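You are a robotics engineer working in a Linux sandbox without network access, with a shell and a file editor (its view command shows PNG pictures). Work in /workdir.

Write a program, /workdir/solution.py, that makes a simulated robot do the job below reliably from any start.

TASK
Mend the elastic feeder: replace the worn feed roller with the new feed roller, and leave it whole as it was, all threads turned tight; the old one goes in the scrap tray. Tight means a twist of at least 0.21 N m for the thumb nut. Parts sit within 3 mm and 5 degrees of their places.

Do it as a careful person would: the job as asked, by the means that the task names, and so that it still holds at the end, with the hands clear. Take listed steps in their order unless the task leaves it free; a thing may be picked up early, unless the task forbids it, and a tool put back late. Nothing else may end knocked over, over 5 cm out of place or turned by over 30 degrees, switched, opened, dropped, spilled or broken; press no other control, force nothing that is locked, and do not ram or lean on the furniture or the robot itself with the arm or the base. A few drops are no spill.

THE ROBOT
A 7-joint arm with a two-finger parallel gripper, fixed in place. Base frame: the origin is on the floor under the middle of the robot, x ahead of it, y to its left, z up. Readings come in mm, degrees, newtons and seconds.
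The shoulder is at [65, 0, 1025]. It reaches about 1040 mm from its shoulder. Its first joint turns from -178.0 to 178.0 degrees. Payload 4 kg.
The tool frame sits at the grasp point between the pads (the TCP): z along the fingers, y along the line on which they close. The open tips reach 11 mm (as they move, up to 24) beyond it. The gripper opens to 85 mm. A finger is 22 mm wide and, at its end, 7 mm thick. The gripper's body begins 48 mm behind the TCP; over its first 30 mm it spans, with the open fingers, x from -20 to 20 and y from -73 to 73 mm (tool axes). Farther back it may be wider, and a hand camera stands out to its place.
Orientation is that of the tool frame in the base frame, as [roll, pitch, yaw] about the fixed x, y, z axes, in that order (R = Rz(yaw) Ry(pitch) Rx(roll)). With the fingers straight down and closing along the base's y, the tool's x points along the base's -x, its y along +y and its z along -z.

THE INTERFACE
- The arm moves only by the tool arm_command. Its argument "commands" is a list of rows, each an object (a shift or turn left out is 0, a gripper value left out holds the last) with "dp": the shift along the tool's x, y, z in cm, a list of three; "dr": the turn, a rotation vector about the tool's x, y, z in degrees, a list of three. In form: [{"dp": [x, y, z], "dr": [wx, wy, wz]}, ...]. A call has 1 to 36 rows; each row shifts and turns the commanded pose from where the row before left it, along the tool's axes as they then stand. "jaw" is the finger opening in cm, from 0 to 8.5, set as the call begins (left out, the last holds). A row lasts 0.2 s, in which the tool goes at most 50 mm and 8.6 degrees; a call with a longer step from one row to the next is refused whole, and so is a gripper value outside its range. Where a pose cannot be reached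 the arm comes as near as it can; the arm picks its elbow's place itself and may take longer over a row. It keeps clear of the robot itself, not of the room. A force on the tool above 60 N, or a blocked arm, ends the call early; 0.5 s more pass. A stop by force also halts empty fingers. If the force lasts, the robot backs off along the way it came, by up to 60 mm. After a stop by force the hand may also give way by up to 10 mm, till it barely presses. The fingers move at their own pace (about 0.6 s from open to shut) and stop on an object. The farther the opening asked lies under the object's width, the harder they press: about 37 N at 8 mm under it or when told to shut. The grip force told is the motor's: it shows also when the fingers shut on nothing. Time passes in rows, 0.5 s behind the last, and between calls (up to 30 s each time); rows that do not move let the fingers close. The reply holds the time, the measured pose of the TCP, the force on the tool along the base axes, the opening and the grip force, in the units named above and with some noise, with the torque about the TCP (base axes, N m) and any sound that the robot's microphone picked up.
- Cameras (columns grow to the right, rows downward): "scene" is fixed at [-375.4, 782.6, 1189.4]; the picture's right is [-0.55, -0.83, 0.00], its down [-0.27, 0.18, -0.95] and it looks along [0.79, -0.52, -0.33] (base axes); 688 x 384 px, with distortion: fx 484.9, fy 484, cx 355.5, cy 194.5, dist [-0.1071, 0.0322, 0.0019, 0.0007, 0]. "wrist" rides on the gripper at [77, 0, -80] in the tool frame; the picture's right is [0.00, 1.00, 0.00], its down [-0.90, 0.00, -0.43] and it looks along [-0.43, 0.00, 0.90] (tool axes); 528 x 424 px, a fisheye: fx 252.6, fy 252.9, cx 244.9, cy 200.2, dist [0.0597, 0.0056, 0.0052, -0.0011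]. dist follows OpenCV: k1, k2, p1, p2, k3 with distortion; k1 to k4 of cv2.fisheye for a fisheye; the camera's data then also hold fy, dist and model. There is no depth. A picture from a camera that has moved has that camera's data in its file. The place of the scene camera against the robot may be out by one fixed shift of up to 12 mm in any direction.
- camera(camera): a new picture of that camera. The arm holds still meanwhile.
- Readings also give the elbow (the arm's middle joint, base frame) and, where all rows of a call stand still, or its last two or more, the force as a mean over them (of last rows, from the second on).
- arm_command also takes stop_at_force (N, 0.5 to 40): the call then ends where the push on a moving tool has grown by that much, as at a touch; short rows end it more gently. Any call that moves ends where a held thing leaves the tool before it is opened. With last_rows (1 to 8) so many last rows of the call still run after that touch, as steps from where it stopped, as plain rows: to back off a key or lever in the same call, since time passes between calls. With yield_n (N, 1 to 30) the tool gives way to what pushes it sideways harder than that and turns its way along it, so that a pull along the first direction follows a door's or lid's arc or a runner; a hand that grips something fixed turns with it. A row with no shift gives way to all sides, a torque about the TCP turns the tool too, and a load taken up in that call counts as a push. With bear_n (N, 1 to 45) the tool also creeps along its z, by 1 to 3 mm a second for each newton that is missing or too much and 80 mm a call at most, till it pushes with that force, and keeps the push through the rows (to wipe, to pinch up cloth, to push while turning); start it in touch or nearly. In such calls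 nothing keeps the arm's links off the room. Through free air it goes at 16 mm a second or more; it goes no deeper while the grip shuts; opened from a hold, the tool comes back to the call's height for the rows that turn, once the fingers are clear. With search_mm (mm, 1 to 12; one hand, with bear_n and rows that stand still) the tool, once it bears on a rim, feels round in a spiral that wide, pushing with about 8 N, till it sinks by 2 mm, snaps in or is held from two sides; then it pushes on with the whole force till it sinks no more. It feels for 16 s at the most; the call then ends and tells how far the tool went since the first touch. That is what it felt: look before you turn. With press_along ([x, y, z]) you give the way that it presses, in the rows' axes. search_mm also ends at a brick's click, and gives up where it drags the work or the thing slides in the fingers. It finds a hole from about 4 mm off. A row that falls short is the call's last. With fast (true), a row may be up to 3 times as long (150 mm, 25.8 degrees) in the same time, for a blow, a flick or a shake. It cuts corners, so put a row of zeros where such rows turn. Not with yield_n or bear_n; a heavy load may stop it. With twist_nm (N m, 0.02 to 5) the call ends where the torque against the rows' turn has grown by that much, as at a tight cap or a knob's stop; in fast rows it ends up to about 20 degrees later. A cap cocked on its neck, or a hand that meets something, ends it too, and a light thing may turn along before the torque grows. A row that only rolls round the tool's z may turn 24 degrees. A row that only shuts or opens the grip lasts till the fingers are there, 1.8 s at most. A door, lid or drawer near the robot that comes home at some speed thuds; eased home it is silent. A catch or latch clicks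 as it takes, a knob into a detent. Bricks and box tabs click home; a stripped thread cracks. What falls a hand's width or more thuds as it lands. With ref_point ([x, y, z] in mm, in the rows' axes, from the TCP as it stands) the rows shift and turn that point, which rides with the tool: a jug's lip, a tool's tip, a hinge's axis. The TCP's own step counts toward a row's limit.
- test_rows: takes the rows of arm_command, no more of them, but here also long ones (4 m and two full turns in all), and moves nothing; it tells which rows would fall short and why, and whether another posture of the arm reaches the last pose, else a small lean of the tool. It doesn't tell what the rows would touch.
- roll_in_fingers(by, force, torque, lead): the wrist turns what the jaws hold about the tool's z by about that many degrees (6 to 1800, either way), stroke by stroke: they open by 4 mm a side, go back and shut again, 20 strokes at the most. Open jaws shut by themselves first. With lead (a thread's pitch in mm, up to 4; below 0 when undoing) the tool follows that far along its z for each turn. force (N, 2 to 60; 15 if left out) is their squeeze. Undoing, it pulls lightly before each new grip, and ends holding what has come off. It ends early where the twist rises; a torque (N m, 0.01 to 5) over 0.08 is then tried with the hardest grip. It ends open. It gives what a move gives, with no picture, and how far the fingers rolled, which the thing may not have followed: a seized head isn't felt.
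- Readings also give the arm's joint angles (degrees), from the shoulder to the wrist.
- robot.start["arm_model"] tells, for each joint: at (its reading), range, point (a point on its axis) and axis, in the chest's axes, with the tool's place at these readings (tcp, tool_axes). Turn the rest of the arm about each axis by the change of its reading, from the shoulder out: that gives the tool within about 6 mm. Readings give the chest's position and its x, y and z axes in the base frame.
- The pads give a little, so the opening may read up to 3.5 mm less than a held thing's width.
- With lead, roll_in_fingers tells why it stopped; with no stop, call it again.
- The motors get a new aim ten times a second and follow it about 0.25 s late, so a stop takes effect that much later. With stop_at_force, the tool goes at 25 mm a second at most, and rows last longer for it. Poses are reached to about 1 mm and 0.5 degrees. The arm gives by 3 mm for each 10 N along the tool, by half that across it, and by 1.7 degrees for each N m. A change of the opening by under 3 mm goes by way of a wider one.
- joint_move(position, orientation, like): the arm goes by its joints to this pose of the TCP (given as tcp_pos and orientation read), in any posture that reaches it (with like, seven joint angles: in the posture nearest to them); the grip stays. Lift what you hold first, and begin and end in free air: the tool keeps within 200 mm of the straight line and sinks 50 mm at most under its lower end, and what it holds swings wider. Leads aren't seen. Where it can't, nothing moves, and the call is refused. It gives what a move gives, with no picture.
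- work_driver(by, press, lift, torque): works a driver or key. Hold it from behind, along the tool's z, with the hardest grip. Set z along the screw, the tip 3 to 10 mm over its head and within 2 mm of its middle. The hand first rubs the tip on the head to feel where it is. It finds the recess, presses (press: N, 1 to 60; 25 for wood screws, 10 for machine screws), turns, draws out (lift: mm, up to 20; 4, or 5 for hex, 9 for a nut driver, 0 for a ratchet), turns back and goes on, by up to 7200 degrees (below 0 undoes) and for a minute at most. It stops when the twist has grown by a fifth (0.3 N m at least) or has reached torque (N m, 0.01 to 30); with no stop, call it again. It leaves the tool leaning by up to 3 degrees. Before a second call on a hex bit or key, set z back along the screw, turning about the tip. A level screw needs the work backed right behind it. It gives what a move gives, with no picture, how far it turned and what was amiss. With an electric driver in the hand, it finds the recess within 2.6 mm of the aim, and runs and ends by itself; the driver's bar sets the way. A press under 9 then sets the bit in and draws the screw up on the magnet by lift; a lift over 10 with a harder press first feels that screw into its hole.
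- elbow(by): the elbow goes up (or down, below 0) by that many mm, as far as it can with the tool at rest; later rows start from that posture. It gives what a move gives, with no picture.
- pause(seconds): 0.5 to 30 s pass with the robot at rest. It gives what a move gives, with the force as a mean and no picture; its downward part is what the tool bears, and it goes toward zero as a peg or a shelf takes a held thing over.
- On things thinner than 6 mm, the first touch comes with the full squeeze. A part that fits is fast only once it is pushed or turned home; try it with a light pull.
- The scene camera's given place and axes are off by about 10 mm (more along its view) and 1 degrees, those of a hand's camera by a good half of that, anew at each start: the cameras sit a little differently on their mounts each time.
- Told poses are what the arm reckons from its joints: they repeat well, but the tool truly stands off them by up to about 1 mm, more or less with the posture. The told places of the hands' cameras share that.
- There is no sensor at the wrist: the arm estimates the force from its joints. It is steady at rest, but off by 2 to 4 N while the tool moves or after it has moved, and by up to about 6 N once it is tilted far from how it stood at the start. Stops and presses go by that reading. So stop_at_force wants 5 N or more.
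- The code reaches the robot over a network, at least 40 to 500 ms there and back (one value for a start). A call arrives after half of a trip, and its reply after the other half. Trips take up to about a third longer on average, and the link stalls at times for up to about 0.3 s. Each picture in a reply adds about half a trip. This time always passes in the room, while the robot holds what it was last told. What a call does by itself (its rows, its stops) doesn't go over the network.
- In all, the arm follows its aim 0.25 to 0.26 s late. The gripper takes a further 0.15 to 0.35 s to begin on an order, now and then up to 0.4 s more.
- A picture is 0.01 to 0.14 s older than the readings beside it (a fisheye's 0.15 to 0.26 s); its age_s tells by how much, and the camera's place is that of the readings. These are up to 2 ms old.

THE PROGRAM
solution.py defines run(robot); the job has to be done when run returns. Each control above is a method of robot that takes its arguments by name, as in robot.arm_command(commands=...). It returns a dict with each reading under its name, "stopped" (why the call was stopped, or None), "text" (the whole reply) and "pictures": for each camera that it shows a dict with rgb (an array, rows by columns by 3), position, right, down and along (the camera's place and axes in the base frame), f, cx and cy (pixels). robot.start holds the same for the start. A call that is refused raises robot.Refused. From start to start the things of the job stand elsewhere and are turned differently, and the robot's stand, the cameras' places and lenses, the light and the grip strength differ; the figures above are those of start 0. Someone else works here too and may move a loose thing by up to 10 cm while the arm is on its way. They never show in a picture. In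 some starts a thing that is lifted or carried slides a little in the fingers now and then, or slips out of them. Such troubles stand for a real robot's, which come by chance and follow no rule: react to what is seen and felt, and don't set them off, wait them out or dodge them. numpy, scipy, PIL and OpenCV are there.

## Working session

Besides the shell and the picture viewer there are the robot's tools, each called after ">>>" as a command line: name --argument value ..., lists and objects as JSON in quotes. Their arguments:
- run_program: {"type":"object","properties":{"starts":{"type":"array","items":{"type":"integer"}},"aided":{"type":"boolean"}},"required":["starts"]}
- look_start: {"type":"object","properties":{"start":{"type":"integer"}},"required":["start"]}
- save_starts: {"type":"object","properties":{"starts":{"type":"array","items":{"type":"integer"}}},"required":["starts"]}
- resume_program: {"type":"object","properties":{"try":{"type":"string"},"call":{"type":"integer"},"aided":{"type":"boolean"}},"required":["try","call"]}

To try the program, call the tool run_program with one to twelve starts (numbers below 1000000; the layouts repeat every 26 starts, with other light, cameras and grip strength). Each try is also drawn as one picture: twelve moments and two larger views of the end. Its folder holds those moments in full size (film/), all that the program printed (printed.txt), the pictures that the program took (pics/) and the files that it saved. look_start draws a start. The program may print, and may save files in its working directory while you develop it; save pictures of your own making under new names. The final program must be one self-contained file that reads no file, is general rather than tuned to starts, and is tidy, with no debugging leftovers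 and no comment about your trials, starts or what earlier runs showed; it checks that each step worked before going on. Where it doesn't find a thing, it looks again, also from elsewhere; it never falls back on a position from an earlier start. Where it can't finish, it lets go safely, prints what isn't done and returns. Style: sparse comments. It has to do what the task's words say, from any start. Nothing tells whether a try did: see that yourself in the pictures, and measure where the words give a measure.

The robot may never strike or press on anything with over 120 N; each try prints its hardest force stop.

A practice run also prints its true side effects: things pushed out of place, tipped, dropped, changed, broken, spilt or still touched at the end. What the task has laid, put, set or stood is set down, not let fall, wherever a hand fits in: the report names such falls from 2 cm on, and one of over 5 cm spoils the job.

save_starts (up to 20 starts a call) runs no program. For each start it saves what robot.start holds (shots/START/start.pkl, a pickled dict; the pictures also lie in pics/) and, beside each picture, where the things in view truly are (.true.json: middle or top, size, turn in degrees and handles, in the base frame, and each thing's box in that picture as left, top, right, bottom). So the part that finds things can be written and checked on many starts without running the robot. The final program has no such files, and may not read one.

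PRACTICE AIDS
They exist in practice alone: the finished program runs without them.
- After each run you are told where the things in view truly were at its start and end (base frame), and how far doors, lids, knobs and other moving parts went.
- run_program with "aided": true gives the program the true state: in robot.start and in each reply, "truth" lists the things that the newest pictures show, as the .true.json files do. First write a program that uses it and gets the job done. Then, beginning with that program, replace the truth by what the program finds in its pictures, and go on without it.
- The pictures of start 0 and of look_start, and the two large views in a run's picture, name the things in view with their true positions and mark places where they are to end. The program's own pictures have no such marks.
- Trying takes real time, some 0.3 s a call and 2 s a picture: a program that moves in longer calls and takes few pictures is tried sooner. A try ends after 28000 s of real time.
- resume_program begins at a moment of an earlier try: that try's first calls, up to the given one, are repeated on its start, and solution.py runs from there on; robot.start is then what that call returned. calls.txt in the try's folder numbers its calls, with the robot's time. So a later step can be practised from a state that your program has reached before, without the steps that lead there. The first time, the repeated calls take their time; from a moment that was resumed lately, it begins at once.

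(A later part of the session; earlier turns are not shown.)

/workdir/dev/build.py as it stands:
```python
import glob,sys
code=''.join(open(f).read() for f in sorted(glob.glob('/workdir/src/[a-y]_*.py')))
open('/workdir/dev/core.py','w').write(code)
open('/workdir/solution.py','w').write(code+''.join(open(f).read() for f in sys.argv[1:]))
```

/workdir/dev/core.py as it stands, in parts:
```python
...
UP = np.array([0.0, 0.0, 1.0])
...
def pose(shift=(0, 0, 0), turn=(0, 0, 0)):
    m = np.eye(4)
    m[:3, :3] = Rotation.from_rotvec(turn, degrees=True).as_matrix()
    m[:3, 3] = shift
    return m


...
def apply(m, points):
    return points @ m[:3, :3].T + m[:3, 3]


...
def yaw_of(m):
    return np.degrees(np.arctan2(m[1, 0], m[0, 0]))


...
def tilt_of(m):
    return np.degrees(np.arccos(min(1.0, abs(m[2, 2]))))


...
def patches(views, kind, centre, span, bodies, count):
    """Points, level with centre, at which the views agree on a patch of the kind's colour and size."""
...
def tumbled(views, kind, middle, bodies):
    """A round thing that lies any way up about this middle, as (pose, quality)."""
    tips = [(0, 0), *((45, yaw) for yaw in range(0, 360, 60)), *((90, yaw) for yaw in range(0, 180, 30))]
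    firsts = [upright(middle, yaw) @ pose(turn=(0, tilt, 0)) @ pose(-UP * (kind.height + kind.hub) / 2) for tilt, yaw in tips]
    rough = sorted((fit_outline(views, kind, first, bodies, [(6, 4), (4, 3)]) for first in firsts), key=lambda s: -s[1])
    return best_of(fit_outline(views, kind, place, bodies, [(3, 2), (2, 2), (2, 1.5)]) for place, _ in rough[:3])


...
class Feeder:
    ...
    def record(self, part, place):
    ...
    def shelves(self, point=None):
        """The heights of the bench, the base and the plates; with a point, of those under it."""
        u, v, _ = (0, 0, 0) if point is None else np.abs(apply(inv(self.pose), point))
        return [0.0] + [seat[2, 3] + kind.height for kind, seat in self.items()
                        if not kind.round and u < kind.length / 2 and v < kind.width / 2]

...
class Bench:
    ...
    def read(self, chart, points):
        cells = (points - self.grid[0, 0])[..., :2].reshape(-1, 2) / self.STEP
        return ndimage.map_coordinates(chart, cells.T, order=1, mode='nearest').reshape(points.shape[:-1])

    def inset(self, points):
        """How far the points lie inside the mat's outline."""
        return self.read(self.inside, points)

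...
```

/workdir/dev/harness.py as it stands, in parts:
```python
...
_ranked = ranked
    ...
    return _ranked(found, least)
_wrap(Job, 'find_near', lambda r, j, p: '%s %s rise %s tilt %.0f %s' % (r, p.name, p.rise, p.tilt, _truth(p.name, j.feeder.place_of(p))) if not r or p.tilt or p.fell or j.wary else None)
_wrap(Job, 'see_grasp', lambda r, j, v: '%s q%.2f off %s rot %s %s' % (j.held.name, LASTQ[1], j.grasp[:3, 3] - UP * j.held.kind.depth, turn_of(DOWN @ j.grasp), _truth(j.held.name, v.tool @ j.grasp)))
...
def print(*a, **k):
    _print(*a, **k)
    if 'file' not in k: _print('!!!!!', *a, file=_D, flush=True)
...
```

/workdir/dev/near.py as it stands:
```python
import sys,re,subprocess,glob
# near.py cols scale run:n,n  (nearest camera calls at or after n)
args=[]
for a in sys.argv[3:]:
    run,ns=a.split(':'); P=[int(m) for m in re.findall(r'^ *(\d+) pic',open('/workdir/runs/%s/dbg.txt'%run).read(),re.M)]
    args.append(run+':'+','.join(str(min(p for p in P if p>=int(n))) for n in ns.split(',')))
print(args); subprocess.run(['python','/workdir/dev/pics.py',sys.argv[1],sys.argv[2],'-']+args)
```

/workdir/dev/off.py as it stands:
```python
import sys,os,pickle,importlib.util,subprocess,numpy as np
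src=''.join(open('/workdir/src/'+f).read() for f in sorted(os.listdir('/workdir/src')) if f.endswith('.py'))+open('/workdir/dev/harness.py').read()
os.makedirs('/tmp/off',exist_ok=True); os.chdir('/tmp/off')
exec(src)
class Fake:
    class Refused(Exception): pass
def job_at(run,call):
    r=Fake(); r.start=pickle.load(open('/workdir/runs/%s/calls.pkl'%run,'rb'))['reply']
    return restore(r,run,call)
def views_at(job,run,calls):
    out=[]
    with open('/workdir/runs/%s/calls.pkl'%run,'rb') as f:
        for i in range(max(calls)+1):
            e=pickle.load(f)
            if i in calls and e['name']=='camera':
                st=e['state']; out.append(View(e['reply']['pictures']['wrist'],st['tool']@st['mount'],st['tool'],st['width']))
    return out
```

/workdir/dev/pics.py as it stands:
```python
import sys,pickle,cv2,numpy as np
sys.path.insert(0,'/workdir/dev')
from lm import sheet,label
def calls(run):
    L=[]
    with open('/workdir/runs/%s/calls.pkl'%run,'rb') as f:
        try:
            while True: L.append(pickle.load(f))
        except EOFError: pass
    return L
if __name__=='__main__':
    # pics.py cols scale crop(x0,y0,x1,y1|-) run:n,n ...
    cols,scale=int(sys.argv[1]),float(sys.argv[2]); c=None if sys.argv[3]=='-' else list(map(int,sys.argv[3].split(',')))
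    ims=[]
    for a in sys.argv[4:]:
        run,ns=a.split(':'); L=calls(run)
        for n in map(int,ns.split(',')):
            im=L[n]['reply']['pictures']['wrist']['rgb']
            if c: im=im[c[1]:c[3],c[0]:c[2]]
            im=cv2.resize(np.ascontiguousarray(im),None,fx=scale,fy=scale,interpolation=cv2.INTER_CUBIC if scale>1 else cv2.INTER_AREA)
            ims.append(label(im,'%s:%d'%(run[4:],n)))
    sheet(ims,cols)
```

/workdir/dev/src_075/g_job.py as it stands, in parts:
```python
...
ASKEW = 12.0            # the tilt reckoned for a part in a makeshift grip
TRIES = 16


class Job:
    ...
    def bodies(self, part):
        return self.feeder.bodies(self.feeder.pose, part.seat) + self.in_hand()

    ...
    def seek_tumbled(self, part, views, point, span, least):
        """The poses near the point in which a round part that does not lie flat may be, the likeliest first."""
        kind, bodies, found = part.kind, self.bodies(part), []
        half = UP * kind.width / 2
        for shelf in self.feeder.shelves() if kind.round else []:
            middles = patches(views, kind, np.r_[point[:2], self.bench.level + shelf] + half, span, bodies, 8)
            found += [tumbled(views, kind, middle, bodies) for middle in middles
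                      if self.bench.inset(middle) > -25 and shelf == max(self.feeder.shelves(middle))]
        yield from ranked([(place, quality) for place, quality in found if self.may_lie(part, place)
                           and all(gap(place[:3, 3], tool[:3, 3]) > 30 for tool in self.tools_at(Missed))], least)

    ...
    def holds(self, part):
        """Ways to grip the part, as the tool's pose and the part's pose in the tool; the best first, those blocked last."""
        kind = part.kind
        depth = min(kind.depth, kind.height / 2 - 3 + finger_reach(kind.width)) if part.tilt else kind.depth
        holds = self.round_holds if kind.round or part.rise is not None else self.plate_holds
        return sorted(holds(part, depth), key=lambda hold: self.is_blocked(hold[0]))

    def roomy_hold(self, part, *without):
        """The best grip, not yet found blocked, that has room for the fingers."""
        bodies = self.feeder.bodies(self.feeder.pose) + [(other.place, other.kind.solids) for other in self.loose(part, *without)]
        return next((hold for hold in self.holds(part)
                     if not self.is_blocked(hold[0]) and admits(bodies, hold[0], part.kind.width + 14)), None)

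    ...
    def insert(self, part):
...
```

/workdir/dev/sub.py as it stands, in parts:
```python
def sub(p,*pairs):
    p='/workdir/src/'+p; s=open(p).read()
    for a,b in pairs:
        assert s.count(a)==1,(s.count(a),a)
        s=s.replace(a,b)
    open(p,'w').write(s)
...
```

>>> run_program --starts '[5200,5201,5202,5203,5204,5205,5206,5207,5208,5209]' --aided true

```text
start 5200: the program ran to its end; ended at 2056 s after 928 calls; force stops 0; side effects: none; picture: runs/076_start5200/film.png
truly, at the start (base frame, mm): elastic feeder base middle [415.0, 565.0, 754.0], turned -89.0 degrees; feed roller middle [518.0, 360.0, 719.0], turned -8.0 degrees; pinch roller middle [415.0, 545.0, 735.0], turned -89.0 degrees; bearing plate middle [415.0, 565.0, 758.0], turned -89.0 degrees; gear middle [414.0, 586.0, 768.0], turned -89.0 degrees; gear middle [415.0, 545.0, 768.0], turned -81.0 degrees; top plate middle [415.0, 565.0, 781.0], turned -89.0 degrees; hand wheel middle [414.0, 586.0, 794.0], turned -89.0 degrees; thumb nut middle [413.0, 643.0, 792.0], turned -89.0 degrees; thumb nut middle [417.0, 487.0, 792.0], turned -89.0 degrees; worn feed roller middle [414.0, 586.0, 735.0], turned -89.0 degrees; scrap top [408.0, 202.0, 708.0], turned -136.0 degrees; scrap tray middle [408.0, 202.0, 720.0], turned -136.0 degrees; leaflet middle [471.0, -194.0, 837.0], turned -88.0 degrees
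truly, at the end (base frame, mm): elastic feeder base middle [419.0, 570.0, 754.0], turned -93.0 degrees; feed roller middle [420.0, 590.0, 735.0], turned -11.0 degrees; pinch roller middle [418.0, 550.0, 735.0], turned -94.0 degrees; bearing plate middle [419.0, 570.0, 758.0], turned -93.0 degrees; gear middle [420.0, 590.0, 768.0], turned -93.0 degrees; gear middle [418.0, 550.0, 768.0], turned -86.0 degrees; top plate middle [419.0, 570.0, 781.0], turned -93.0 degrees; hand wheel middle [420.0, 590.0, 794.0], turned -98.0 degrees; thumb nut middle [423.0, 648.0, 792.0], turned 165.0 degrees; thumb nut middle [416.0, 492.0, 792.0], turned -30.0 degrees; worn feed roller middle [408.0, 202.0, 723.0], turned -46.0 degrees; scrap top [408.0, 202.0, 708.0], turned -136.0 degrees; iron plug middle [420.0, 740.0, 725.0], turned 90.0 degrees; poly mailer middle [748.0, 480.0, 734.0], its own corners [[872.0, 274.0, 733.0], [890.0, 673.0, 735.0], [623.0, 687.0, 733.0], [605.0, 287.0, 733.0]], 100% lying open; banded mailer bundle middle [750.0, 480.0, 718.0], turned 86.0 degrees; scrap tray middle [408.0, 202.0, 720.0], turned -136.0 degrees
top plate: it slipped (test); trying again
worn feed roller: it slipped (test); trying again
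worn feed roller: the arm did not get to its place; trying again
worn feed roller: it slipped from the fingers; trying again
top plate: it slipped from the fingers; trying again
thumb nut: it slipped (test); trying again
thumb nut: it is upside down; trying again
thumb nut: it slipped from the fingers; trying again
thumb nut: it slipped from the fingers; trying again
thumb nut: it is upside down; trying again
The feeder is mended.

start 5201: the program ran to its end; ended at 1731 s after 713 calls; force stops 0; side effects: none; picture: runs/076_start5201/film.png
truly, at the start (base frame, mm): elastic feeder base middle [486.0, -494.0, 754.0], turned 167.0 degrees; feed roller middle [78.0, -538.0, 719.0], turned -39.0 degrees; pinch roller middle [466.0, -490.0, 735.0], turned 167.0 degrees; bearing plate middle [486.0, -494.0, 758.0], turned 167.0 degrees; gear middle [466.0, -490.0, 768.0], turned 174.0 degrees; top plate middle [486.0, -494.0, 781.0], turned 167.0 degrees; hand wheel middle [506.0, -499.0, 794.0], turned 167.0 degrees; thumb nut middle [562.0, -512.0, 792.0], turned 167.0 degrees; thumb nut middle [410.0, -476.0, 792.0], turned 167.0 degrees; worn feed roller middle [506.0, -499.0, 735.0], turned 167.0 degrees; scrap top [282.0, -581.0, 708.0], turned 5.0 degrees
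truly, at the end (base frame, mm): elastic feeder base middle [486.0, -494.0, 754.0], turned 165.0 degrees; feed roller middle [505.0, -498.0, 735.0], turned -40.0 degrees; pinch roller middle [467.0, -489.0, 735.0], turned 165.0 degrees; bearing plate middle [486.0, -493.0, 758.0], turned 166.0 degrees; gear middle [466.0, -488.0, 768.0], turned -171.0 degrees; top plate middle [487.0, -494.0, 781.0], turned 165.0 degrees; hand wheel middle [505.0, -499.0, 794.0], turned 151.0 degrees; thumb nut middle [562.0, -513.0, 792.0], turned -133.0 degrees; thumb nut middle [411.0, -474.0, 792.0], turned -143.0 degrees; worn feed roller middle [284.0, -582.0, 723.0], turned 107.0 degrees; scrap top [282.0, -581.0, 708.0], turned 5.0 degrees; scrap tray middle [282.0, -581.0, 720.0], turned 5.0 degrees; iron plug middle [790.0, -520.0, 725.0], turned 0.0 degrees; poly mailer middle [530.0, -848.0, 734.0], its own corners [[323.0, -972.0, 733.0], [723.0, -991.0, 735.0], [737.0, -724.0, 733.0], [337.0, -705.0, 733.0]], 100% lying open; banded mailer bundle middle [530.0, -850.0, 718.0], turned -4.0 degrees
thumb nut: it slipped (test); trying again
thumb nut: it slipped from the fingers; trying again
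bearing plate: it slipped (test); trying again
thumb nut: it slipped (test); trying again
thumb nut: it is upside down; trying again
thumb nut: it slipped from the fingers; trying again
thumb nut: it is upside down; trying again
The feeder is mended.

start 5202: the program ran to its end; ended at 1248 s after 472 calls; force stops 0; side effects: none; picture: runs/076_start5202/film.png
truly, at the start (base frame, mm): elastic feeder base middle [429.0, -402.0, 754.0], turned 151.0 degrees; feed roller middle [97.0, -411.0, 719.0], turned 179.0 degrees; pinch roller middle [412.0, -392.0, 735.0], turned 151.0 degrees; bearing plate middle [429.0, -402.0, 758.0], turned 151.0 degrees; top plate middle [429.0, -402.0, 781.0], turned 151.0 degrees; hand wheel middle [447.0, -412.0, 794.0], turned 151.0 degrees; thumb nut middle [497.0, -440.0, 792.0], turned 151.0 degrees; thumb nut middle [361.0, -364.0, 792.0], turned 151.0 degrees; worn feed roller middle [447.0, -412.0, 735.0], turned 151.0 degrees; scrap top [215.0, -455.0, 708.0], turned 100.0 degrees; scrap tray middle [215.0, -455.0, 720.0], turned 100.0 degrees
truly, at the end (base frame, mm): elastic feeder base middle [429.0, -402.0, 754.0], turned 151.0 degrees; feed roller middle [447.0, -412.0, 735.0], turned 178.0 degrees; pinch roller middle [411.0, -392.0, 735.0], turned 151.0 degrees; bearing plate middle [429.0, -402.0, 758.0], turned -29.0 degrees; gear middle [447.0, -413.0, 768.0], turned 150.0 degrees; gear middle [411.0, -392.0, 768.0], turned 173.0 degrees; top plate middle [430.0, -402.0, 781.0], turned 151.0 degrees; hand wheel middle [447.0, -412.0, 794.0], turned 150.0 degrees; thumb nut middle [497.0, -440.0, 792.0], turned -163.0 degrees; thumb nut middle [361.0, -364.0, 792.0],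 turned 170.0 degrees; worn feed roller middle [215.0, -456.0, 723.0], turned 105.0 degrees; scrap top [215.0, -456.0, 708.0], turned 99.0 degrees; iron plug middle [690.0, -420.0, 725.0], turned 0.0 degrees; scrap tray middle [215.0, -456.0, 720.0], turned 99.0 degrees; poly mailer middle [430.0, -748.0, 734.0], its own corners [[223.0, -872.0, 733.0], [623.0, -891.0, 735.0], [637.0, -624.0, 733.0], [237.0, -605.0, 733.0]], 100% lying open; banded mailer bundle middle [430.0, -750.0, 718.0], turned -4.0 degrees
top plate: it slipped (test); trying again
bearing plate: it slipped (test); trying again
bearing plate: it slipped from the fingers; trying again
bearing plate: it slid in the fingers; trying again
bearing plate: it slipped from the fingers; trying again
The feeder is mended.

start 5203: the program ran to its end; ended at 1877 s after 746 calls; force stops 0; side effects: none; picture: runs/076_start5203/film.png
truly, at the start (base frame, mm): elastic feeder base middle [369.0, 474.0, 754.0], turned 10.0 degrees; feed roller middle [443.0, 323.0, 719.0], turned 25.0 degrees; pinch roller middle [389.0, 477.0, 735.0], turned 10.0 degrees; bearing plate middle [369.0, 474.0, 758.0], turned 10.0 degrees; gear middle [349.0, 470.0, 768.0], turned 10.0 degrees; gear middle [389.0, 477.0, 768.0], turned 18.0 degrees; top plate middle [369.0, 474.0, 781.0], turned 10.0 degrees; hand wheel middle [349.0, 470.0, 794.0], turned 10.0 degrees; thumb nut middle [292.0, 460.0, 792.0], turned 10.0 degrees; thumb nut middle [446.0, 487.0, 792.0], turned 10.0 degrees; worn feed roller middle [349.0, 470.0, 735.0], turned 10.0 degrees; scrap top [595.0, 280.0, 708.0], turned -120.0 degrees; scrap tray middle [595.0, 280.0, 720.0], turned -120.0 degrees
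truly, at the end (base frame, mm): elastic feeder base middle [369.0, 474.0, 754.0], turned 10.0 degrees; feed roller middle [348.0, 470.0, 735.0], turned -5.0 degrees; pinch roller middle [389.0, 477.0, 735.0], turned 10.0 degrees; bearing plate middle [369.0, 473.0, 758.0], turned 10.0 degrees; gear middle [349.0, 470.0, 768.0], turned 55.0 degrees; gear middle [389.0, 478.0, 768.0], turned -72.0 degrees; top plate middle [369.0, 475.0, 781.0], turned 10.0 degrees; hand wheel middle [349.0, 470.0, 794.0], turned -3.0 degrees; thumb nut middle [292.0, 460.0, 792.0], turned 22.0 degrees; thumb nut middle [446.0, 487.0, 792.0], turned 0.0 degrees; worn feed roller middle [594.0, 280.0, 723.0], turned 25.0 degrees; scrap top [595.0, 280.0, 708.0], turned -120.0 degrees; iron plug middle [163.0, 643.0, 725.0], turned 135.0 degrees; poly mailer middle [578.0, 692.0, 734.0], its own corners [[812.0, 633.0, 733.0], [543.0, 929.0, 735.0], [344.0, 750.0, 733.0], [614.0, 454.0, 733.0]], 100% lying open; scrap tray middle [595.0, 280.0, 720.0], turned -120.0 degrees; banded mailer bundle middle [580.0, 693.0, 718.0], turned 131.0 degrees
gear: it slipped (test); trying again
gear: it slipped (test); trying again
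bearing plate: it slipped (test); trying again
gear: it slipped (test); trying again
gear: the fingers did not close on it; trying again
gear: the fingers did not close on it; trying again
top plate: it slipped (test); trying again
hand wheel: it slipped (test); trying again
The feeder is mended.

start 5204: the program crashed; ended at 737 s after 330 calls; force stops 0; side effects: none; picture: runs/076_start5204/film.png
truly, at the start (base frame, mm): elastic feeder base middle [500.0, 381.0, 754.0], turned -26.0 degrees; feed roller middle [670.0, 276.0, 719.0], turned 15.0 degrees; pinch roller middle [518.0, 372.0, 735.0], turned -26.0 degrees; bearing plate middle [500.0, 381.0, 758.0], turned -26.0 degrees; top plate middle [500.0, 381.0, 781.0], turned -26.0 degrees; hand wheel middle [481.0, 390.0, 794.0], turned -26.0 degrees; thumb nut middle [430.0, 415.0, 792.0], turned -26.0 degrees; thumb nut middle [570.0, 347.0, 792.0], turned -26.0 degrees; worn feed roller middle [481.0, 390.0, 735.0], turned -26.0 degrees; scrap top [757.0, 177.0, 708.0], turned -45.0 degrees; iron plug middle [233.0, 643.0, 725.0], turned 135.0 degrees
truly, at the end (base frame, mm): elastic feeder base middle [500.0, 381.0, 754.0], turned -26.0 degrees; feed roller middle [502.0, 372.0, 786.0], turned -24.0 degrees; pinch roller middle [518.0, 372.0, 735.0], turned -26.0 degrees; bearing plate middle [606.0, 185.0, 708.0], turned -56.0 degrees; gear middle [359.0, 446.0, 710.0], turned -93.0 degrees; gear middle [531.0, 502.0, 710.0], turned -11.0 degrees; top plate middle [340.0, 502.0, 708.0], turned 19.0 degrees; hand wheel middle [474.0, 517.0, 713.0], turned 4.0 degrees; thumb nut middle [500.0, 251.0, 711.0], turned 0.0 degrees; thumb nut middle [460.0, 291.0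, 711.0], turned -75.0 degrees; worn feed roller middle [757.0, 176.0, 723.0], turned 110.0 degrees; scrap top [757.0, 177.0, 708.0], turned -45.0 degrees; poly mailer middle [649.0, 692.0, 734.0], its own corners [[883.0, 633.0, 733.0], [614.0, 929.0, 735.0], [415.0, 750.0, 733.0], [685.0, 454.0, 733.0]], 100% lying open; banded mailer bundle middle [651.0, 693.0, 718.0], turned 131.0 degrees; scrap tray middle [757.0, 177.0, 720.0], turned -45.0 degrees; iron plug middle [233.0, 643.0, 725.0], turned 135.0 degrees
gear: it slipped (test); trying again
gear: it slipped from the fingers; trying again
new feed roller: it slipped (test); trying again
Traceback (most recent call last):
  File "solution.py", line 1887, in run
    try: _run(SPY)
         ~~~~^^^^^
  File "solution.py", line 1783, in run
    steps[0][1]()
    ~~~~~~~~~~~^^
  File "solution.py", line 1872, in w
    dbg('=====', name, 'real %.0f' % (_time.time() - _T0)); f()
                                                            ~^^
  File "solution.py", line 1939, in w
    def w(): _STEP[0] = i; f()
                           ~^^
  File "solution.py", line 1713, in transfer
    self.repeat(part.name, step)
    ~~~~~~~~~~~^^^^^^^^^^^^^^^^^
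  File "solution.py", line 1693, in repeat
    if step():
       ~~~~^^
  File "solution.py", line 1704, in step
    self.locate(part)
    ~~~~~~~~~~~^^^^^^
  File "solution.py", line 1303, in locate
    if not (self.wary and self.find_near(part, 0.24)):      # among other things it shows less well
                          ~~~~~~~~~~~~~~^^^^^^^^^^^^
  File "solution.py", line 1841, in w
    t = _time.time(); r = f(*a, **k); s = after(r, *a)
                                          ~~~~~^^^^^^^
TypeError: <lambda>() takes 3 positional arguments but 4 were given

start 5205: the program ran to its end; ended at 1639 s after 774 calls; force stops 0; side effects: none; picture: runs/076_start5205/film.png
truly, at the start (base frame, mm): elastic feeder base middle [522.0, -109.0, 754.0], turned -100.0 degrees; feed roller middle [243.0, -239.0, 719.0], turned 159.0 degrees; pinch roller middle [519.0, -129.0, 735.0], turned -100.0 degrees; bearing plate middle [522.0, -109.0, 758.0], turned -100.0 degrees; gear middle [526.0, -89.0, 768.0], turned -100.0 degrees; gear middle [519.0, -129.0, 768.0], turned -92.0 degrees; top plate middle [522.0, -109.0, 781.0], turned -100.0 degrees; hand wheel middle [526.0, -89.0, 794.0], turned -100.0 degrees; thumb nut middle [536.0, -32.0, 792.0], turned -100.0 degrees; thumb nut middle [509.0, -186.0, 792.0], turned -100.0 degrees; worn feed roller middle [526.0, -89.0, 735.0], turned -100.0 degrees; scrap top [318.0, -332.0, 708.0], turned -135.0 degrees; scrap tray middle [318.0, -332.0, 720.0], turned -135.0 degrees; leaflet middle [70.0, -521.0, 837.0], turned -132.0 degrees
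truly, at the end (base frame, mm): elastic feeder base middle [522.0, -109.0, 754.0], turned -100.0 degrees; feed roller middle [526.0, -89.0, 735.0], turned 69.0 degrees; pinch roller middle [519.0, -129.0, 735.0], turned -100.0 degrees; bearing plate middle [522.0, -109.0, 758.0], turned -100.0 degrees; gear middle [525.0, -89.0, 768.0], turned -100.0 degrees; gear middle [518.0, -129.0, 768.0], turned -18.0 degrees; top plate middle [522.0, -109.0, 781.0], turned -100.0 degrees; hand wheel middle [525.0, -89.0, 794.0], turned 97.0 degrees; thumb nut middle [536.0, -32.0, 792.0], turned -140.0 degrees; thumb nut middle [509.0, -186.0, 792.0], turned -176.0 degrees; worn feed roller middle [317.0, -332.0, 723.0], turned -35.0 degrees; scrap top [318.0, -332.0, 708.0], turned -135.0 degrees; scrap tray middle [318.0, -332.0, 720.0], turned -135.0 degrees; poly mailer middle [833.0, -225.0, 734.0], its own corners [[775.0, -459.0, 733.0], [1070.0, -190.0, 735.0], [891.0, 9.0, 733.0], [596.0, -260.0, 733.0]], 100% lying open; banded mailer bundle middle [834.0, -226.0, 718.0], turned 41.0 degrees; iron plug middle [785.0, 191.0, 725.0], turned 45.0 degrees
hand wheel: it slipped (test); trying again
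thumb nut: it slipped (test); trying again
top plate: it slipped (test); trying again
worn feed roller: it slipped from the fingers; trying again
worn feed roller: it slipped (test); trying again
worn feed roller: the fingers did not close on it; trying again
gear: it slipped (test); trying again
gear: it slipped (test); trying again
top plate: it slipped (test); trying again
hand wheel: it slipped (test); trying again
hand wheel: it is upside down; trying again
The feeder is mended.

start 5206: the program crashed; ended at 1747 s after 550 calls; force stops 0; side effects: ef gear0 on the floor; picture: runs/076_start5206/film.png
truly, at the start (base frame, mm): elastic feeder base middle [635.0, -39.0, 754.0], turned -145.0 degrees; feed roller middle [532.0, -220.0, 719.0], turned -154.0 degrees; pinch roller middle [618.0, -51.0, 735.0], turned -145.0 degrees; bearing plate middle [635.0, -39.0, 758.0], turned -145.0 degrees; top plate middle [635.0, -39.0, 781.0], turned -145.0 degrees; hand wheel middle [652.0, -27.0, 794.0], turned -145.0 degrees; thumb nut middle [699.0, 6.0, 792.0], turned -145.0 degrees; thumb nut middle [571.0, -83.0, 792.0], turned -145.0 degrees; worn feed roller middle [652.0, -27.0, 735.0], turned -145.0 degrees; scrap top [292.0, -251.0, 708.0], turned -95.0 degrees
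truly, at the end (base frame, mm): elastic feeder base middle [635.0, -39.0, 754.0], turned -145.0 degrees; feed roller middle [532.0, -220.0, 719.0], turned -154.0 degrees; pinch roller middle [618.0, -51.0, 735.0], turned -145.0 degrees; bearing plate middle [635.0, -39.0, 758.0], turned -145.0 degrees; gear middle [619.0, -51.0, 768.0], turned -138.0 degrees; top plate middle [549.0, 2.0, 708.0], turned -145.0 degrees; hand wheel middle [511.0, 19.0, 725.0], turned -145.0 degrees; thumb nut middle [422.0, -258.0, 711.0], turned 145.0 degrees; thumb nut middle [506.0, -164.0, 711.0], turned 3.0 degrees; worn feed roller middle [652.0, -27.0, 735.0], turned -145.0 degrees; scrap top [292.0, -251.0, 708.0], turned -95.0 degrees; poly mailer middle [833.0, -225.0, 734.0], its own corners [[775.0, -459.0, 733.0], [1070.0, -190.0, 735.0], [891.0, 9.0, 733.0], [596.0, -260.0, 733.0]], 100% lying open; banded mailer bundle middle [834.0, -226.0, 718.0], turned 41.0 degrees; iron plug middle [785.0, 191.0, 725.0], turned 45.0 degrees
thumb nut: it slipped from the fingers; trying again
top plate: it slipped (test); trying again
gear: it slipped (test); trying again
gear: the fingers did not close on it; trying again
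gear: the fingers did not close on it; trying again
gear: the fingers did not close on it; trying again
Traceback (most recent call last):
  File "solution.py", line 1887, in run
    try: _run(SPY)
         ~~~~^^^^^
  File "solution.py", line 1783, in run
    steps[0][1]()
    ~~~~~~~~~~~^^
  File "solution.py", line 1872, in w
    dbg('=====', name, 'real %.0f' % (_time.time() - _T0)); f()
                                                            ~^^
  File "solution.py", line 1939, in w
    def w(): _STEP[0] = i; f()
                           ~^^
  File "solution.py", line 1713, in transfer
    self.repeat(part.name, step)
    ~~~~~~~~~~~^^^^^^^^^^^^^^^^^
  File "solution.py", line 1693, in repeat
    if step():
       ~~~~^^
  File "solution.py", line 1704, in step
    self.locate(part)
    ~~~~~~~~~~~^^^^^^
  File "solution.py", line 1303, in locate
    if not (self.wary and self.find_near(part, 0.24)):      # among other things it shows less well
                          ~~~~~~~~~~~~~~^^^^^^^^^^^^
  File "solution.py", line 1841, in w
    t = _time.time(); r = f(*a, **k); s = after(r, *a)
                                          ~~~~~^^^^^^^
TypeError: <lambda>() takes 3 positional arguments but 4 were given

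start 5207: the program ran to its end; ended at 1165 s after 416 calls; force stops 0; side effects: none; picture: runs/076_start5207/film.png
truly, at the start (base frame, mm): elastic feeder base middle [412.0, -456.0, 754.0], turned 178.0 degrees; feed roller middle [255.0, -602.0, 719.0], turned -91.0 degrees; pinch roller middle [391.0, -456.0, 735.0], turned 178.0 degrees; bearing plate middle [412.0, -456.0, 758.0], turned 178.0 degrees; top plate middle [412.0, -456.0, 781.0], turned 178.0 degrees; hand wheel middle [432.0, -457.0, 794.0], turned 178.0 degrees; thumb nut middle [490.0, -460.0, 792.0], turned 178.0 degrees; thumb nut middle [334.0, -453.0, 792.0], turned 178.0 degrees; worn feed roller middle [432.0, -457.0, 735.0], turned 178.0 degrees; scrap top [40.0, -560.0, 708.0], turned 180.0 degrees
truly, at the end (base frame, mm): elastic feeder base middle [412.0, -456.0, 754.0], turned 178.0 degrees; feed roller middle [433.0, -457.0, 735.0], turned -14.0 degrees; pinch roller middle [391.0, -456.0, 735.0], turned 178.0 degrees; bearing plate middle [412.0, -457.0, 758.0], turned 178.0 degrees; top plate middle [412.0, -456.0, 781.0], turned 178.0 degrees; hand wheel middle [432.0, -457.0, 794.0], turned 178.0 degrees; thumb nut middle [490.0, -459.0, 792.0], turned -115.0 degrees; thumb nut middle [334.0, -454.0, 792.0], turned -63.0 degrees; worn feed roller middle [41.0, -560.0, 723.0], turned 88.0 degrees; scrap top [40.0, -560.0, 708.0], turned -180.0 degrees; iron plug middle [740.0, -520.0, 725.0], turned 0.0 degrees
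gear: it slipped (test); trying again
bearing plate: it slipped (test); trying again
thumb nut: it slipped (test); trying again
The feeder is mended.

start 5208: the program ran to its end; ended at 1215 s after 494 calls; force stops 0; side effects: none; picture: runs/076_start5208/film.png
truly, at the start (base frame, mm): elastic feeder base middle [491.0, -149.0, 754.0], turned -157.0 degrees; feed roller middle [313.0, -113.0, 719.0], turned -152.0 degrees; pinch roller middle [473.0, -157.0, 735.0], turned -157.0 degrees; bearing plate middle [491.0, -149.0, 758.0], turned -157.0 degrees; gear middle [510.0, -141.0, 768.0], turned -157.0 degrees; gear middle [473.0, -157.0, 768.0], turned -149.0 degrees; top plate middle [491.0, -149.0, 781.0], turned -157.0 degrees; hand wheel middle [510.0, -141.0, 794.0], turned -157.0 degrees; thumb nut middle [563.0, -118.0, 792.0], turned -157.0 degrees; thumb nut middle [420.0, -180.0, 792.0], turned -157.0 degrees; worn feed roller middle [510.0, -141.0, 735.0], turned -157.0 degrees; scrap top [318.0, -332.0, 708.0], turned -135.0 degrees
truly, at the end (base frame, mm): elastic feeder base middle [491.0, -149.0, 754.0], turned -156.0 degrees; feed roller middle [510.0, -141.0, 735.0], turned -136.0 degrees; pinch roller middle [473.0, -158.0, 735.0], turned -156.0 degrees; bearing plate middle [492.0, -150.0, 758.0], turned -157.0 degrees; gear middle [511.0, -141.0, 768.0], turned -156.0 degrees; gear middle [473.0, -158.0, 768.0], turned 122.0 degrees; top plate middle [492.0, -150.0, 781.0], turned -157.0 degrees; hand wheel middle [510.0, -141.0, 794.0], turned 8.0 degrees; thumb nut middle [563.0, -118.0, 792.0], turned -79.0 degrees; thumb nut middle [420.0, -181.0, 792.0], turned -108.0 degrees; worn feed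 roller middle [321.0, -334.0, 723.0], turned 128.0 degrees; scrap top [318.0, -332.0, 708.0], turned -135.0 degrees; scrap tray middle [318.0, -332.0, 720.0], turned -135.0 degrees; poly mailer middle [833.0, -225.0, 734.0], its own corners [[775.0, -459.0, 733.0], [1070.0, -190.0, 735.0], [891.0, 9.0, 733.0], [596.0, -260.0, 733.0]], 100% lying open; banded mailer bundle middle [834.0, -226.0, 718.0], turned 41.0 degrees
hand wheel: it slipped (test); trying again
bearing plate: it has been moved; trying again
gear: it slipped (test); trying again
hand wheel: it is upside down; trying again
The feeder is mended.

start 5209: the program ran to its end; ended at 1397 s after 479 calls; force stops 0; side effects: none; picture: runs/076_start5209/film.png
truly, at the start (base frame, mm): elastic feeder base middle [555.0, -111.0, 754.0], turned 180.0 degrees; feed roller middle [341.0, -192.0, 719.0], turned -137.0 degrees; pinch roller middle [534.0, -111.0, 735.0], turned 180.0 degrees; bearing plate middle [555.0, -111.0, 758.0], turned 180.0 degrees; gear middle [575.0, -112.0, 768.0], turned 180.0 degrees; gear middle [534.0, -111.0, 768.0], turned -173.0 degrees; top plate middle [555.0, -111.0, 781.0], turned 180.0 degrees; hand wheel middle [575.0, -112.0, 794.0], turned 180.0 degrees; thumb nut middle [633.0, -112.0, 792.0], turned 180.0 degrees; thumb nut middle [477.0, -111.0, 792.0], turned 180.0 degrees; worn feed roller middle [575.0, -112.0, 735.0], turned 180.0 degrees; scrap top [318.0, -332.0, 708.0], turned -135.0 degrees; scrap tray middle [318.0, -332.0, 720.0], turned -135.0 degrees
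truly, at the end (base frame, mm): elastic feeder base middle [554.0, -112.0, 754.0], turned -180.0 degrees; feed roller middle [575.0, -112.0, 735.0], turned 18.0 degrees; pinch roller middle [534.0, -112.0, 735.0], turned -180.0 degrees; bearing plate middle [555.0, -112.0, 758.0], turned -180.0 degrees; gear middle [575.0, -112.0, 768.0], turned 165.0 degrees; gear middle [534.0, -112.0, 768.0], turned 83.0 degrees; top plate middle [555.0, -112.0, 781.0], turned -180.0 degrees; hand wheel middle [575.0, -112.0, 794.0], turned 180.0 degrees; thumb nut middle [632.0, -112.0, 792.0], turned -39.0 degrees; thumb nut middle [476.0, -112.0, 792.0], turned -128.0 degrees; worn feed roller middle [316.0, -329.0, 723.0], turned 135.0 degrees; scrap top [318.0, -332.0, 708.0], turned -135.0 degrees; poly mailer middle [833.0, -225.0, 734.0], its own corners [[775.0, -459.0, 733.0], [1070.0, -190.0, 735.0], [891.0, 9.0, 733.0], [596.0, -260.0, 733.0]], 100% lying open; banded mailer bundle middle [834.0, -226.0, 718.0], turned 41.0 degrees; scrap tray middle [318.0, -332.0, 720.0], turned -135.0 degrees; iron plug middle [785.0, 191.0, 725.0], turned 45.0 degrees
top plate: it slipped (test); trying again
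gear: it slipped (test); trying again
new feed roller: it slipped (test); trying again
gear: it slipped (test); trying again
thumb nut: it slipped (test); trying again
The feeder is mended.
```

```bash
cd /workdir; python dev/build.py
```

```text
(no output)
```

```bash
cd /workdir; sed -i "s/_wrap(Job, 'find_near', lambda r, j, p:/_wrap(Job, 'find_near', lambda r, j, p, *x:/" dev/harness.py; dev/story.sh 076_start5204 | tail -2 | cut -c1-700; grep -E "ranked|find_near" runs/076_start5204/dbg.txt | tail -22 | cut -c1-170; echo; dev/story.sh 076_start5206 | tail -2 | cut -c1-1300; echo; dev/story.sh 076_start5200 | cut -c1-700
```

```text
DROP gear at [-37.    0.  142.3]; q.79/.35; found@141 r- t23/157; grip40; !!149 gear: it slipped from the fingers; q.82/.18; found@162 r- t0/180; grip40; grip52; grip39; 
DROP new feed roller at [ 16.2  -3.4 157.8]; q.35/.33; q.32/.26; NOTFOUND@231 r- t0/69; survey; q.12; q.45/.44; q.18/.18; q.20/.17; NOTFOUND@254 r- t46/69; q.21/.20; q.32/.29; NOTFOUND@265 r- t83/69; survey; q.18; q.62/.38; q.03/.03; q.35/.21; NOTFOUND@291 r- t50/69; q.15/.15; q.35/.19; NOTFOUND@304 r- t62/69; survey; q; q.22/.13; q.22/.19; q.31/.29; Traceback (most recent call last):; TypeError: <lambda>() takes 3 positional arguments but 4 were given; 
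     # ranked 0.45 ['[848. -24. 734.] 77 q0.20', '[907. -16. 714.] 30 q0.17']
     # find_near False new feed roller rise None tilt 46 true [502.0, 372.0, 786.0] err - yaw -24.0/-65.0 tilt 69 (20s)
     # ranked 0.6 ['[508. 374. 762.] 11 q0.21', '[496. 372. 758.] 4 q0.20']
     # ranked 0.45 ['[508. 374. 762.] 11 q0.21', '[496. 372. 758.] 4 q0.20']
     # ranked 0.45 ['[491. 367. 732.] 90 q0.32', '[502. 354. 726.] 49 q0.29']
     # find_near False new feed roller rise None tilt 83 true [502.0, 372.0, 786.0] err - yaw -24.0/-26.8 tilt 69 (27s)
     # ranked 0.25 ['[490. 373. 704.] 0 q0.18']
     # ranked 0.35 ['[835.  42. 720.] 50 q0.62', '[801.  39. 734.] 62 q0.38']
     # ranked 0.6 ['[822. 153. 717.] 4 q0.03', '[756. 185. 720.] 8 q0.03']
     # ranked 0.45 ['[822. 153. 717.] 4 q0.03', '[756. 185. 720.] 8 q0.03']
     # ranked 0.45 ['[877. -12. 712.] 30 q0.35', '[854. -24. 727.] 87 q0.21']
     # find_near False new feed roller rise None tilt 50 true [502.0, 372.0, 786.0] err - yaw -24.0/122.7 tilt 69 (24s)
     # ranked 0.6 ['[856. -31. 729.] 3 q0.15', '[865. -29. 718.] 1 q0.15']
     # ranked 0.45 ['[856. -31. 729.] 3 q0.15', '[865. -29. 718.] 1 q0.15']
     # ranked 0.45 ['[879. -28. 733.] 82 q0.35', '[708. 151. 710.] 18 q0.19']
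     # find_near False new feed roller rise None tilt 62 true [502.0, 372.0, 786.0] err - yaw -24.0/-109.4 tilt 69 (20s)
     # ranked 0.25 []
     # ranked 0.35 ['[703. 146. 714.] 34 q0.22', '[468. 371. 727.] 22 q0.13']
     # ranked 0.6 ['[506. 333. 700.] 5 q0.22', '[514. 330. 699.] 6 q0.19']
     # ranked 0.33 ['[506. 333. 700.] 5 q0.22', '[514. 330. 699.] 6 q0.19']
     # ranked 0.24 ['[504. 343. 716.] 49 q0.31', '[495. 353. 731.] 82 q0.29']
    if not (self.wary and self.find_near(part, 0.24)):      # among other things it shows less well

DROP top plate at [-34.2 -67.5 139.9]; q.69/.35; found@161 r- t22/23; shove; MADE ROOM (35s); q.69/.35; found@177 r- t0/0; grip39; 
DROP gear at [ 13.7 -14.  142.3]; q.33/.30; q.37/.36; NOTFOUND@198 r- t0/0 err[ -3.   15.9 -57.7]; survey; q.19; q.51/.40; q.42/.42; q.52/.51; found@220 r- t80/0 err[-15.2  49.8 -30.8]; grip0; !!224 gear: the fingers did not close on it; q.35/.35; q.49/.47; found@235 r- t79/0 err[ 20.7  74.9 -28.1]; grip0; !!239 gear: the fingers did not close on it; q.38/.37; q.41/.38; NOTFOUND@250 r- t79/0 err[ 20.7  74.9 -28.1]; survey; q.29/.17; q.38/.34; q.45/.37; q.31/.30; q.56/.56; q.32/.25; q.44/.38; NOTFOUND@291 r- t62/0 err[  -8.9 -192.8  -44.3]; q.53/.41; q.23/.23; q.36/.34; NOTFOUND@304 r- t79/0 err[125.7 247.7 -39.6]; q.43/.42; q.47/.40; q.37/.35; q.35/.34; NOTFOUND@324 r- t86/0 err[-56.1  14.9 -39.3]; survey; q; q.43/.41; q.40/.33; q.46/.40; found@349 r- t66/0 err[-58.2   7.1 -31.8]; grip0; !!353 gear: the fingers did not close on it; q.33/.33; q.35/.27; NOTFOUND@365 r- t66/0 err[-58.2   7.1 -31.8]; survey; q; q.43/.41; q.45/.43; q.37/.32; NOTFOUND@385 r- t86/0 err[-64.  -26.8  13.4]; q.20/.18; q.27/.27; NOTFOUND@396 r- t0/0 err[ -85.4 -365.9  -57.7]; survey; q.28/.26; q.32/.32; q.44/.32; NOTFOUND@419 r-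 t0/0 err[166.1 -47.5 -57.7]; q.36/.34; q.39/.37; NOTFOUND@429 r- t0/0 err[141.1 -69.1 -57.7]; q.43/.38; q.30/.30; q.34/.30; NOTFOUND@439 r- t66/0 err[13.9 20.1  2.6]; q.20/.14; q.34

q; q.52; grip44; grip52; 
DROP top plate at [ -1.9  75.1 139.9]; q.75/.37; found@150 r- t0/0; grip39; grip40; grip52; grip39; 
DROP worn feed roller at [ 56.3   3.9 157.8]; q.27/.23; q.41/.19; NOTFOUND@215 r- t0/90; survey; q; q.43/.41; q.03/.02; q.23/.22; NOTFOUND@238 r- t51/90; q.23/.22; q.30/.26; NOTFOUND@248 r- t0/90; survey; q; q.36/.30; q.28/.26; q.39/.27; NOTFOUND@271 r- t33/90; survey; q.14/.12; q.34/.27; !!290 worn feed roller: the arm did not get to its place; q.27/.26; q.23/.12; NOTFOUND@302 r- t0/90; survey; q; q.42/.36; q.23/.23; q.31/.28; NOTFOUND@324 r- t0/90; q; q.28/.24; NOTFOUND@339 r- t89/90; survey; q; q.38/.30; q.28/.26; q.47/.26; found@362 r- t85/90; q.83/.27; found@372 r- t0/0; grip40; MADE ROOM (29s); q.28/.26; q.26/.24; NOTFOUND@392 r- t85/90; survey; q; q.53/.38; q.28/.26; q.49/.30; found@4
DROP thumb nut at [194.9 -50.7 143.9]; q.61/.32; found@735 r- t0/180; grip30; !!742 thumb nut: it is upside down; !!746 thumb nut: it slipped from the fingers; q.77/.24; found@757 r- t14/180; grip29; !!762 thumb nut: it slipped from the fingers; q.67/.22; found@774 r- t0/None; grip29; !!782 thumb nut: it is upside down; quarter; q.85/.24; found@838 r- t0/0; grip29; found@854 r7.17 t0/0; found@879 r0.0 t0/0; grip44; !!928 The feeder is mended.; 
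```

```bash
cd /workdir; dev/story.sh 076_start5200 380 640 | cut -c1-900; python dev/near.py 3 0.95 076_start5204:222,228,231 076_start5200:207,212,215 076_start5206:189,195,198
```

```text
MADE ROOM (29s); q.28/.26; q.26/.24; NOTFOUND@392 r- t85/90; survey; q; q.53/.38; q.28/.26; q.49/.30; found@412 r- t86/90; grip40; !!417 worn feed roller: it slipped from the fingers; q.25/.24; q.43/.35; NOTFOUND@428 r- t0/90; survey; q; q.50/.27; q.27/.26; q.48/.19; found@448 r- t85/90; grip39; quarter; q.77/.22; found@487 r- t0/0; grip39; q.71/.41; found@502 r- t0/0; q.76/.32; found@517 r- t0/0; q.68/.37; found@527 r- t0/0; grip40; grip52; grip40; grip39; shove; MADE ROOM (11s); q.68/.38; found@607 r- t0/0; along -80; grip52; !!614 top plate: it slipped from the fingers; q.68/.30; found@632 r- t9/10; along -40; grip52; 
['076_start5204:224,229,231', '076_start5200:208,213,215', '076_start5206:191,196,198']
```

View /workdir/dev/m.png

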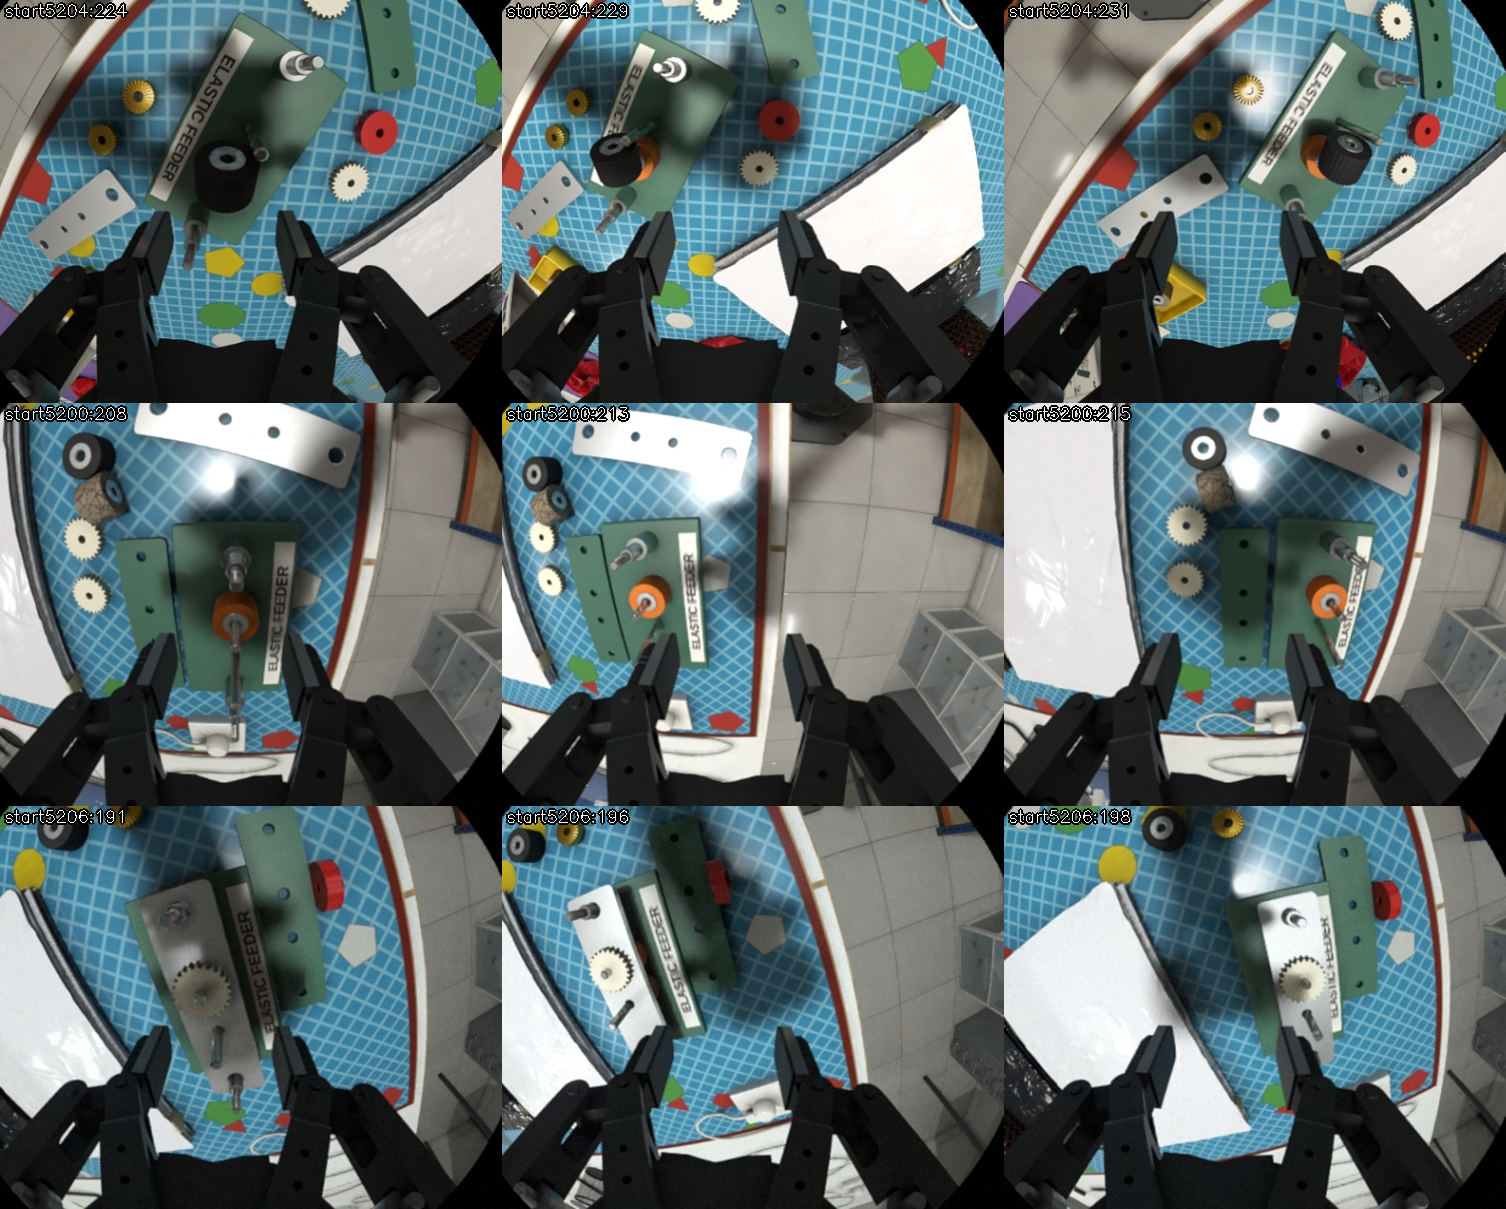

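```bash
cd /workdir; cat > /tmp/ed.py <<'E'
import sys; sys.path.insert(0,'/workdir/dev')
from sub import *
sub('g_job.py',
('''        kind, bodies, found = part.kind, self.bodies(part), []
        half = UP * kind.width / 2
        for shelf in self.feeder.shelves() if kind.round else []:
            middles = patches(views, kind, np.r_[point[:2], self.bench.level + shelf] + half, span, bodies, 8)
            found += [tumbled(views, kind, middle, bodies) for middle in middles
                      if self.bench.inset(middle) > -25 and shelf == max(self.feeder.shelves(middle))]
''','''        kind, feeder, bodies = part.kind, self.feeder, self.bodies(part)
        if not kind.round:
            return
        middles = [middle for shelf in feeder.shelves()
                   for middle in patches(views, kind, np.r_[point[:2], self.bench.level + shelf + kind.width / 2], span, bodies, 8)
                   if self.bench.inset(middle) > -25 and shelf == max(feeder.shelves(middle))]
        for perch in PERCHES:
            middles += patches(views, kind, feeder.pose[:3, 3] + UP * perch, 70, bodies, 1)
        found = [tumbled(views, kind, middle, bodies) for middle in middles]
'''),
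("TRIES = 16\n","PERCHES = (64, 82)      # over the bench: the middle of a part that is caught between the shafts\nTRIES = 16\n"))
E
python /tmp/ed.py; cat > dev/t_p.py <<'E'
exec(open('/workdir/dev/off.py').read())
import time
def ranked(found, least):
    print(least,[(p[:3,3].round().tolist(),round(tilt_of(p)),round(float(q),2)) for p,q in sorted(found,key=lambda s:-s[1])[:3]])
    return _ranked(found,least)
for run,call,rng,name in (('076_start5204',231,range(223,232),'new'),('076_start5200',215,range(207,216),'worn'),('076_start5206',198,range(190,199),'gear')):
    job=job_at(run,call); f=job.feeder; part=f.gears[0] if name=='gear' else getattr(f,name); views=views_at(job,run,rng)
    t=time.time(); p=next(job.seek_tumbled(part,views,part.place[:3,3],160,0.45),None); print(run,len(views),time.time()-t, None if p is None else apply(p,UP*part.kind.height/2))
    if p is not None:
        f.record(part,p); print(part.tilt,part.place[:3,3],yaw_of(part.place)); h=job.roomy_hold(part); print(h and (h[0][:3,3],yaw_of(h[0])),[(h[0][:3,3],yaw_of(h[0])) for h in job.holds(part)])
E
python dev/t_p.py
```

```text
0.45 [([528.0, 371.0, 776.0], 69, 0.35), ([534.0, 330.0, 735.0], 84, 0.32), ([491.0, 339.0, 740.0], 84, 0.25)]
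076_start5204 4 3.710698366165161 None
0.45 [([524.0, 400.0, 711.0], 41, 0.41), ([533.0, 403.0, 717.0], 57, 0.19), ([388.0, 481.0, 782.0], 85, 0.13)]
076_start5200 4 3.4242687225341797 None
0.45 [([611.0, -11.0, 731.0], 84, 0.37), ([633.0, 7.0, 742.0], 86, 0.36), ([644.0, -40.0, 770.0], 52, 0.35)]
076_start5206 4 5.750978946685791 None
```

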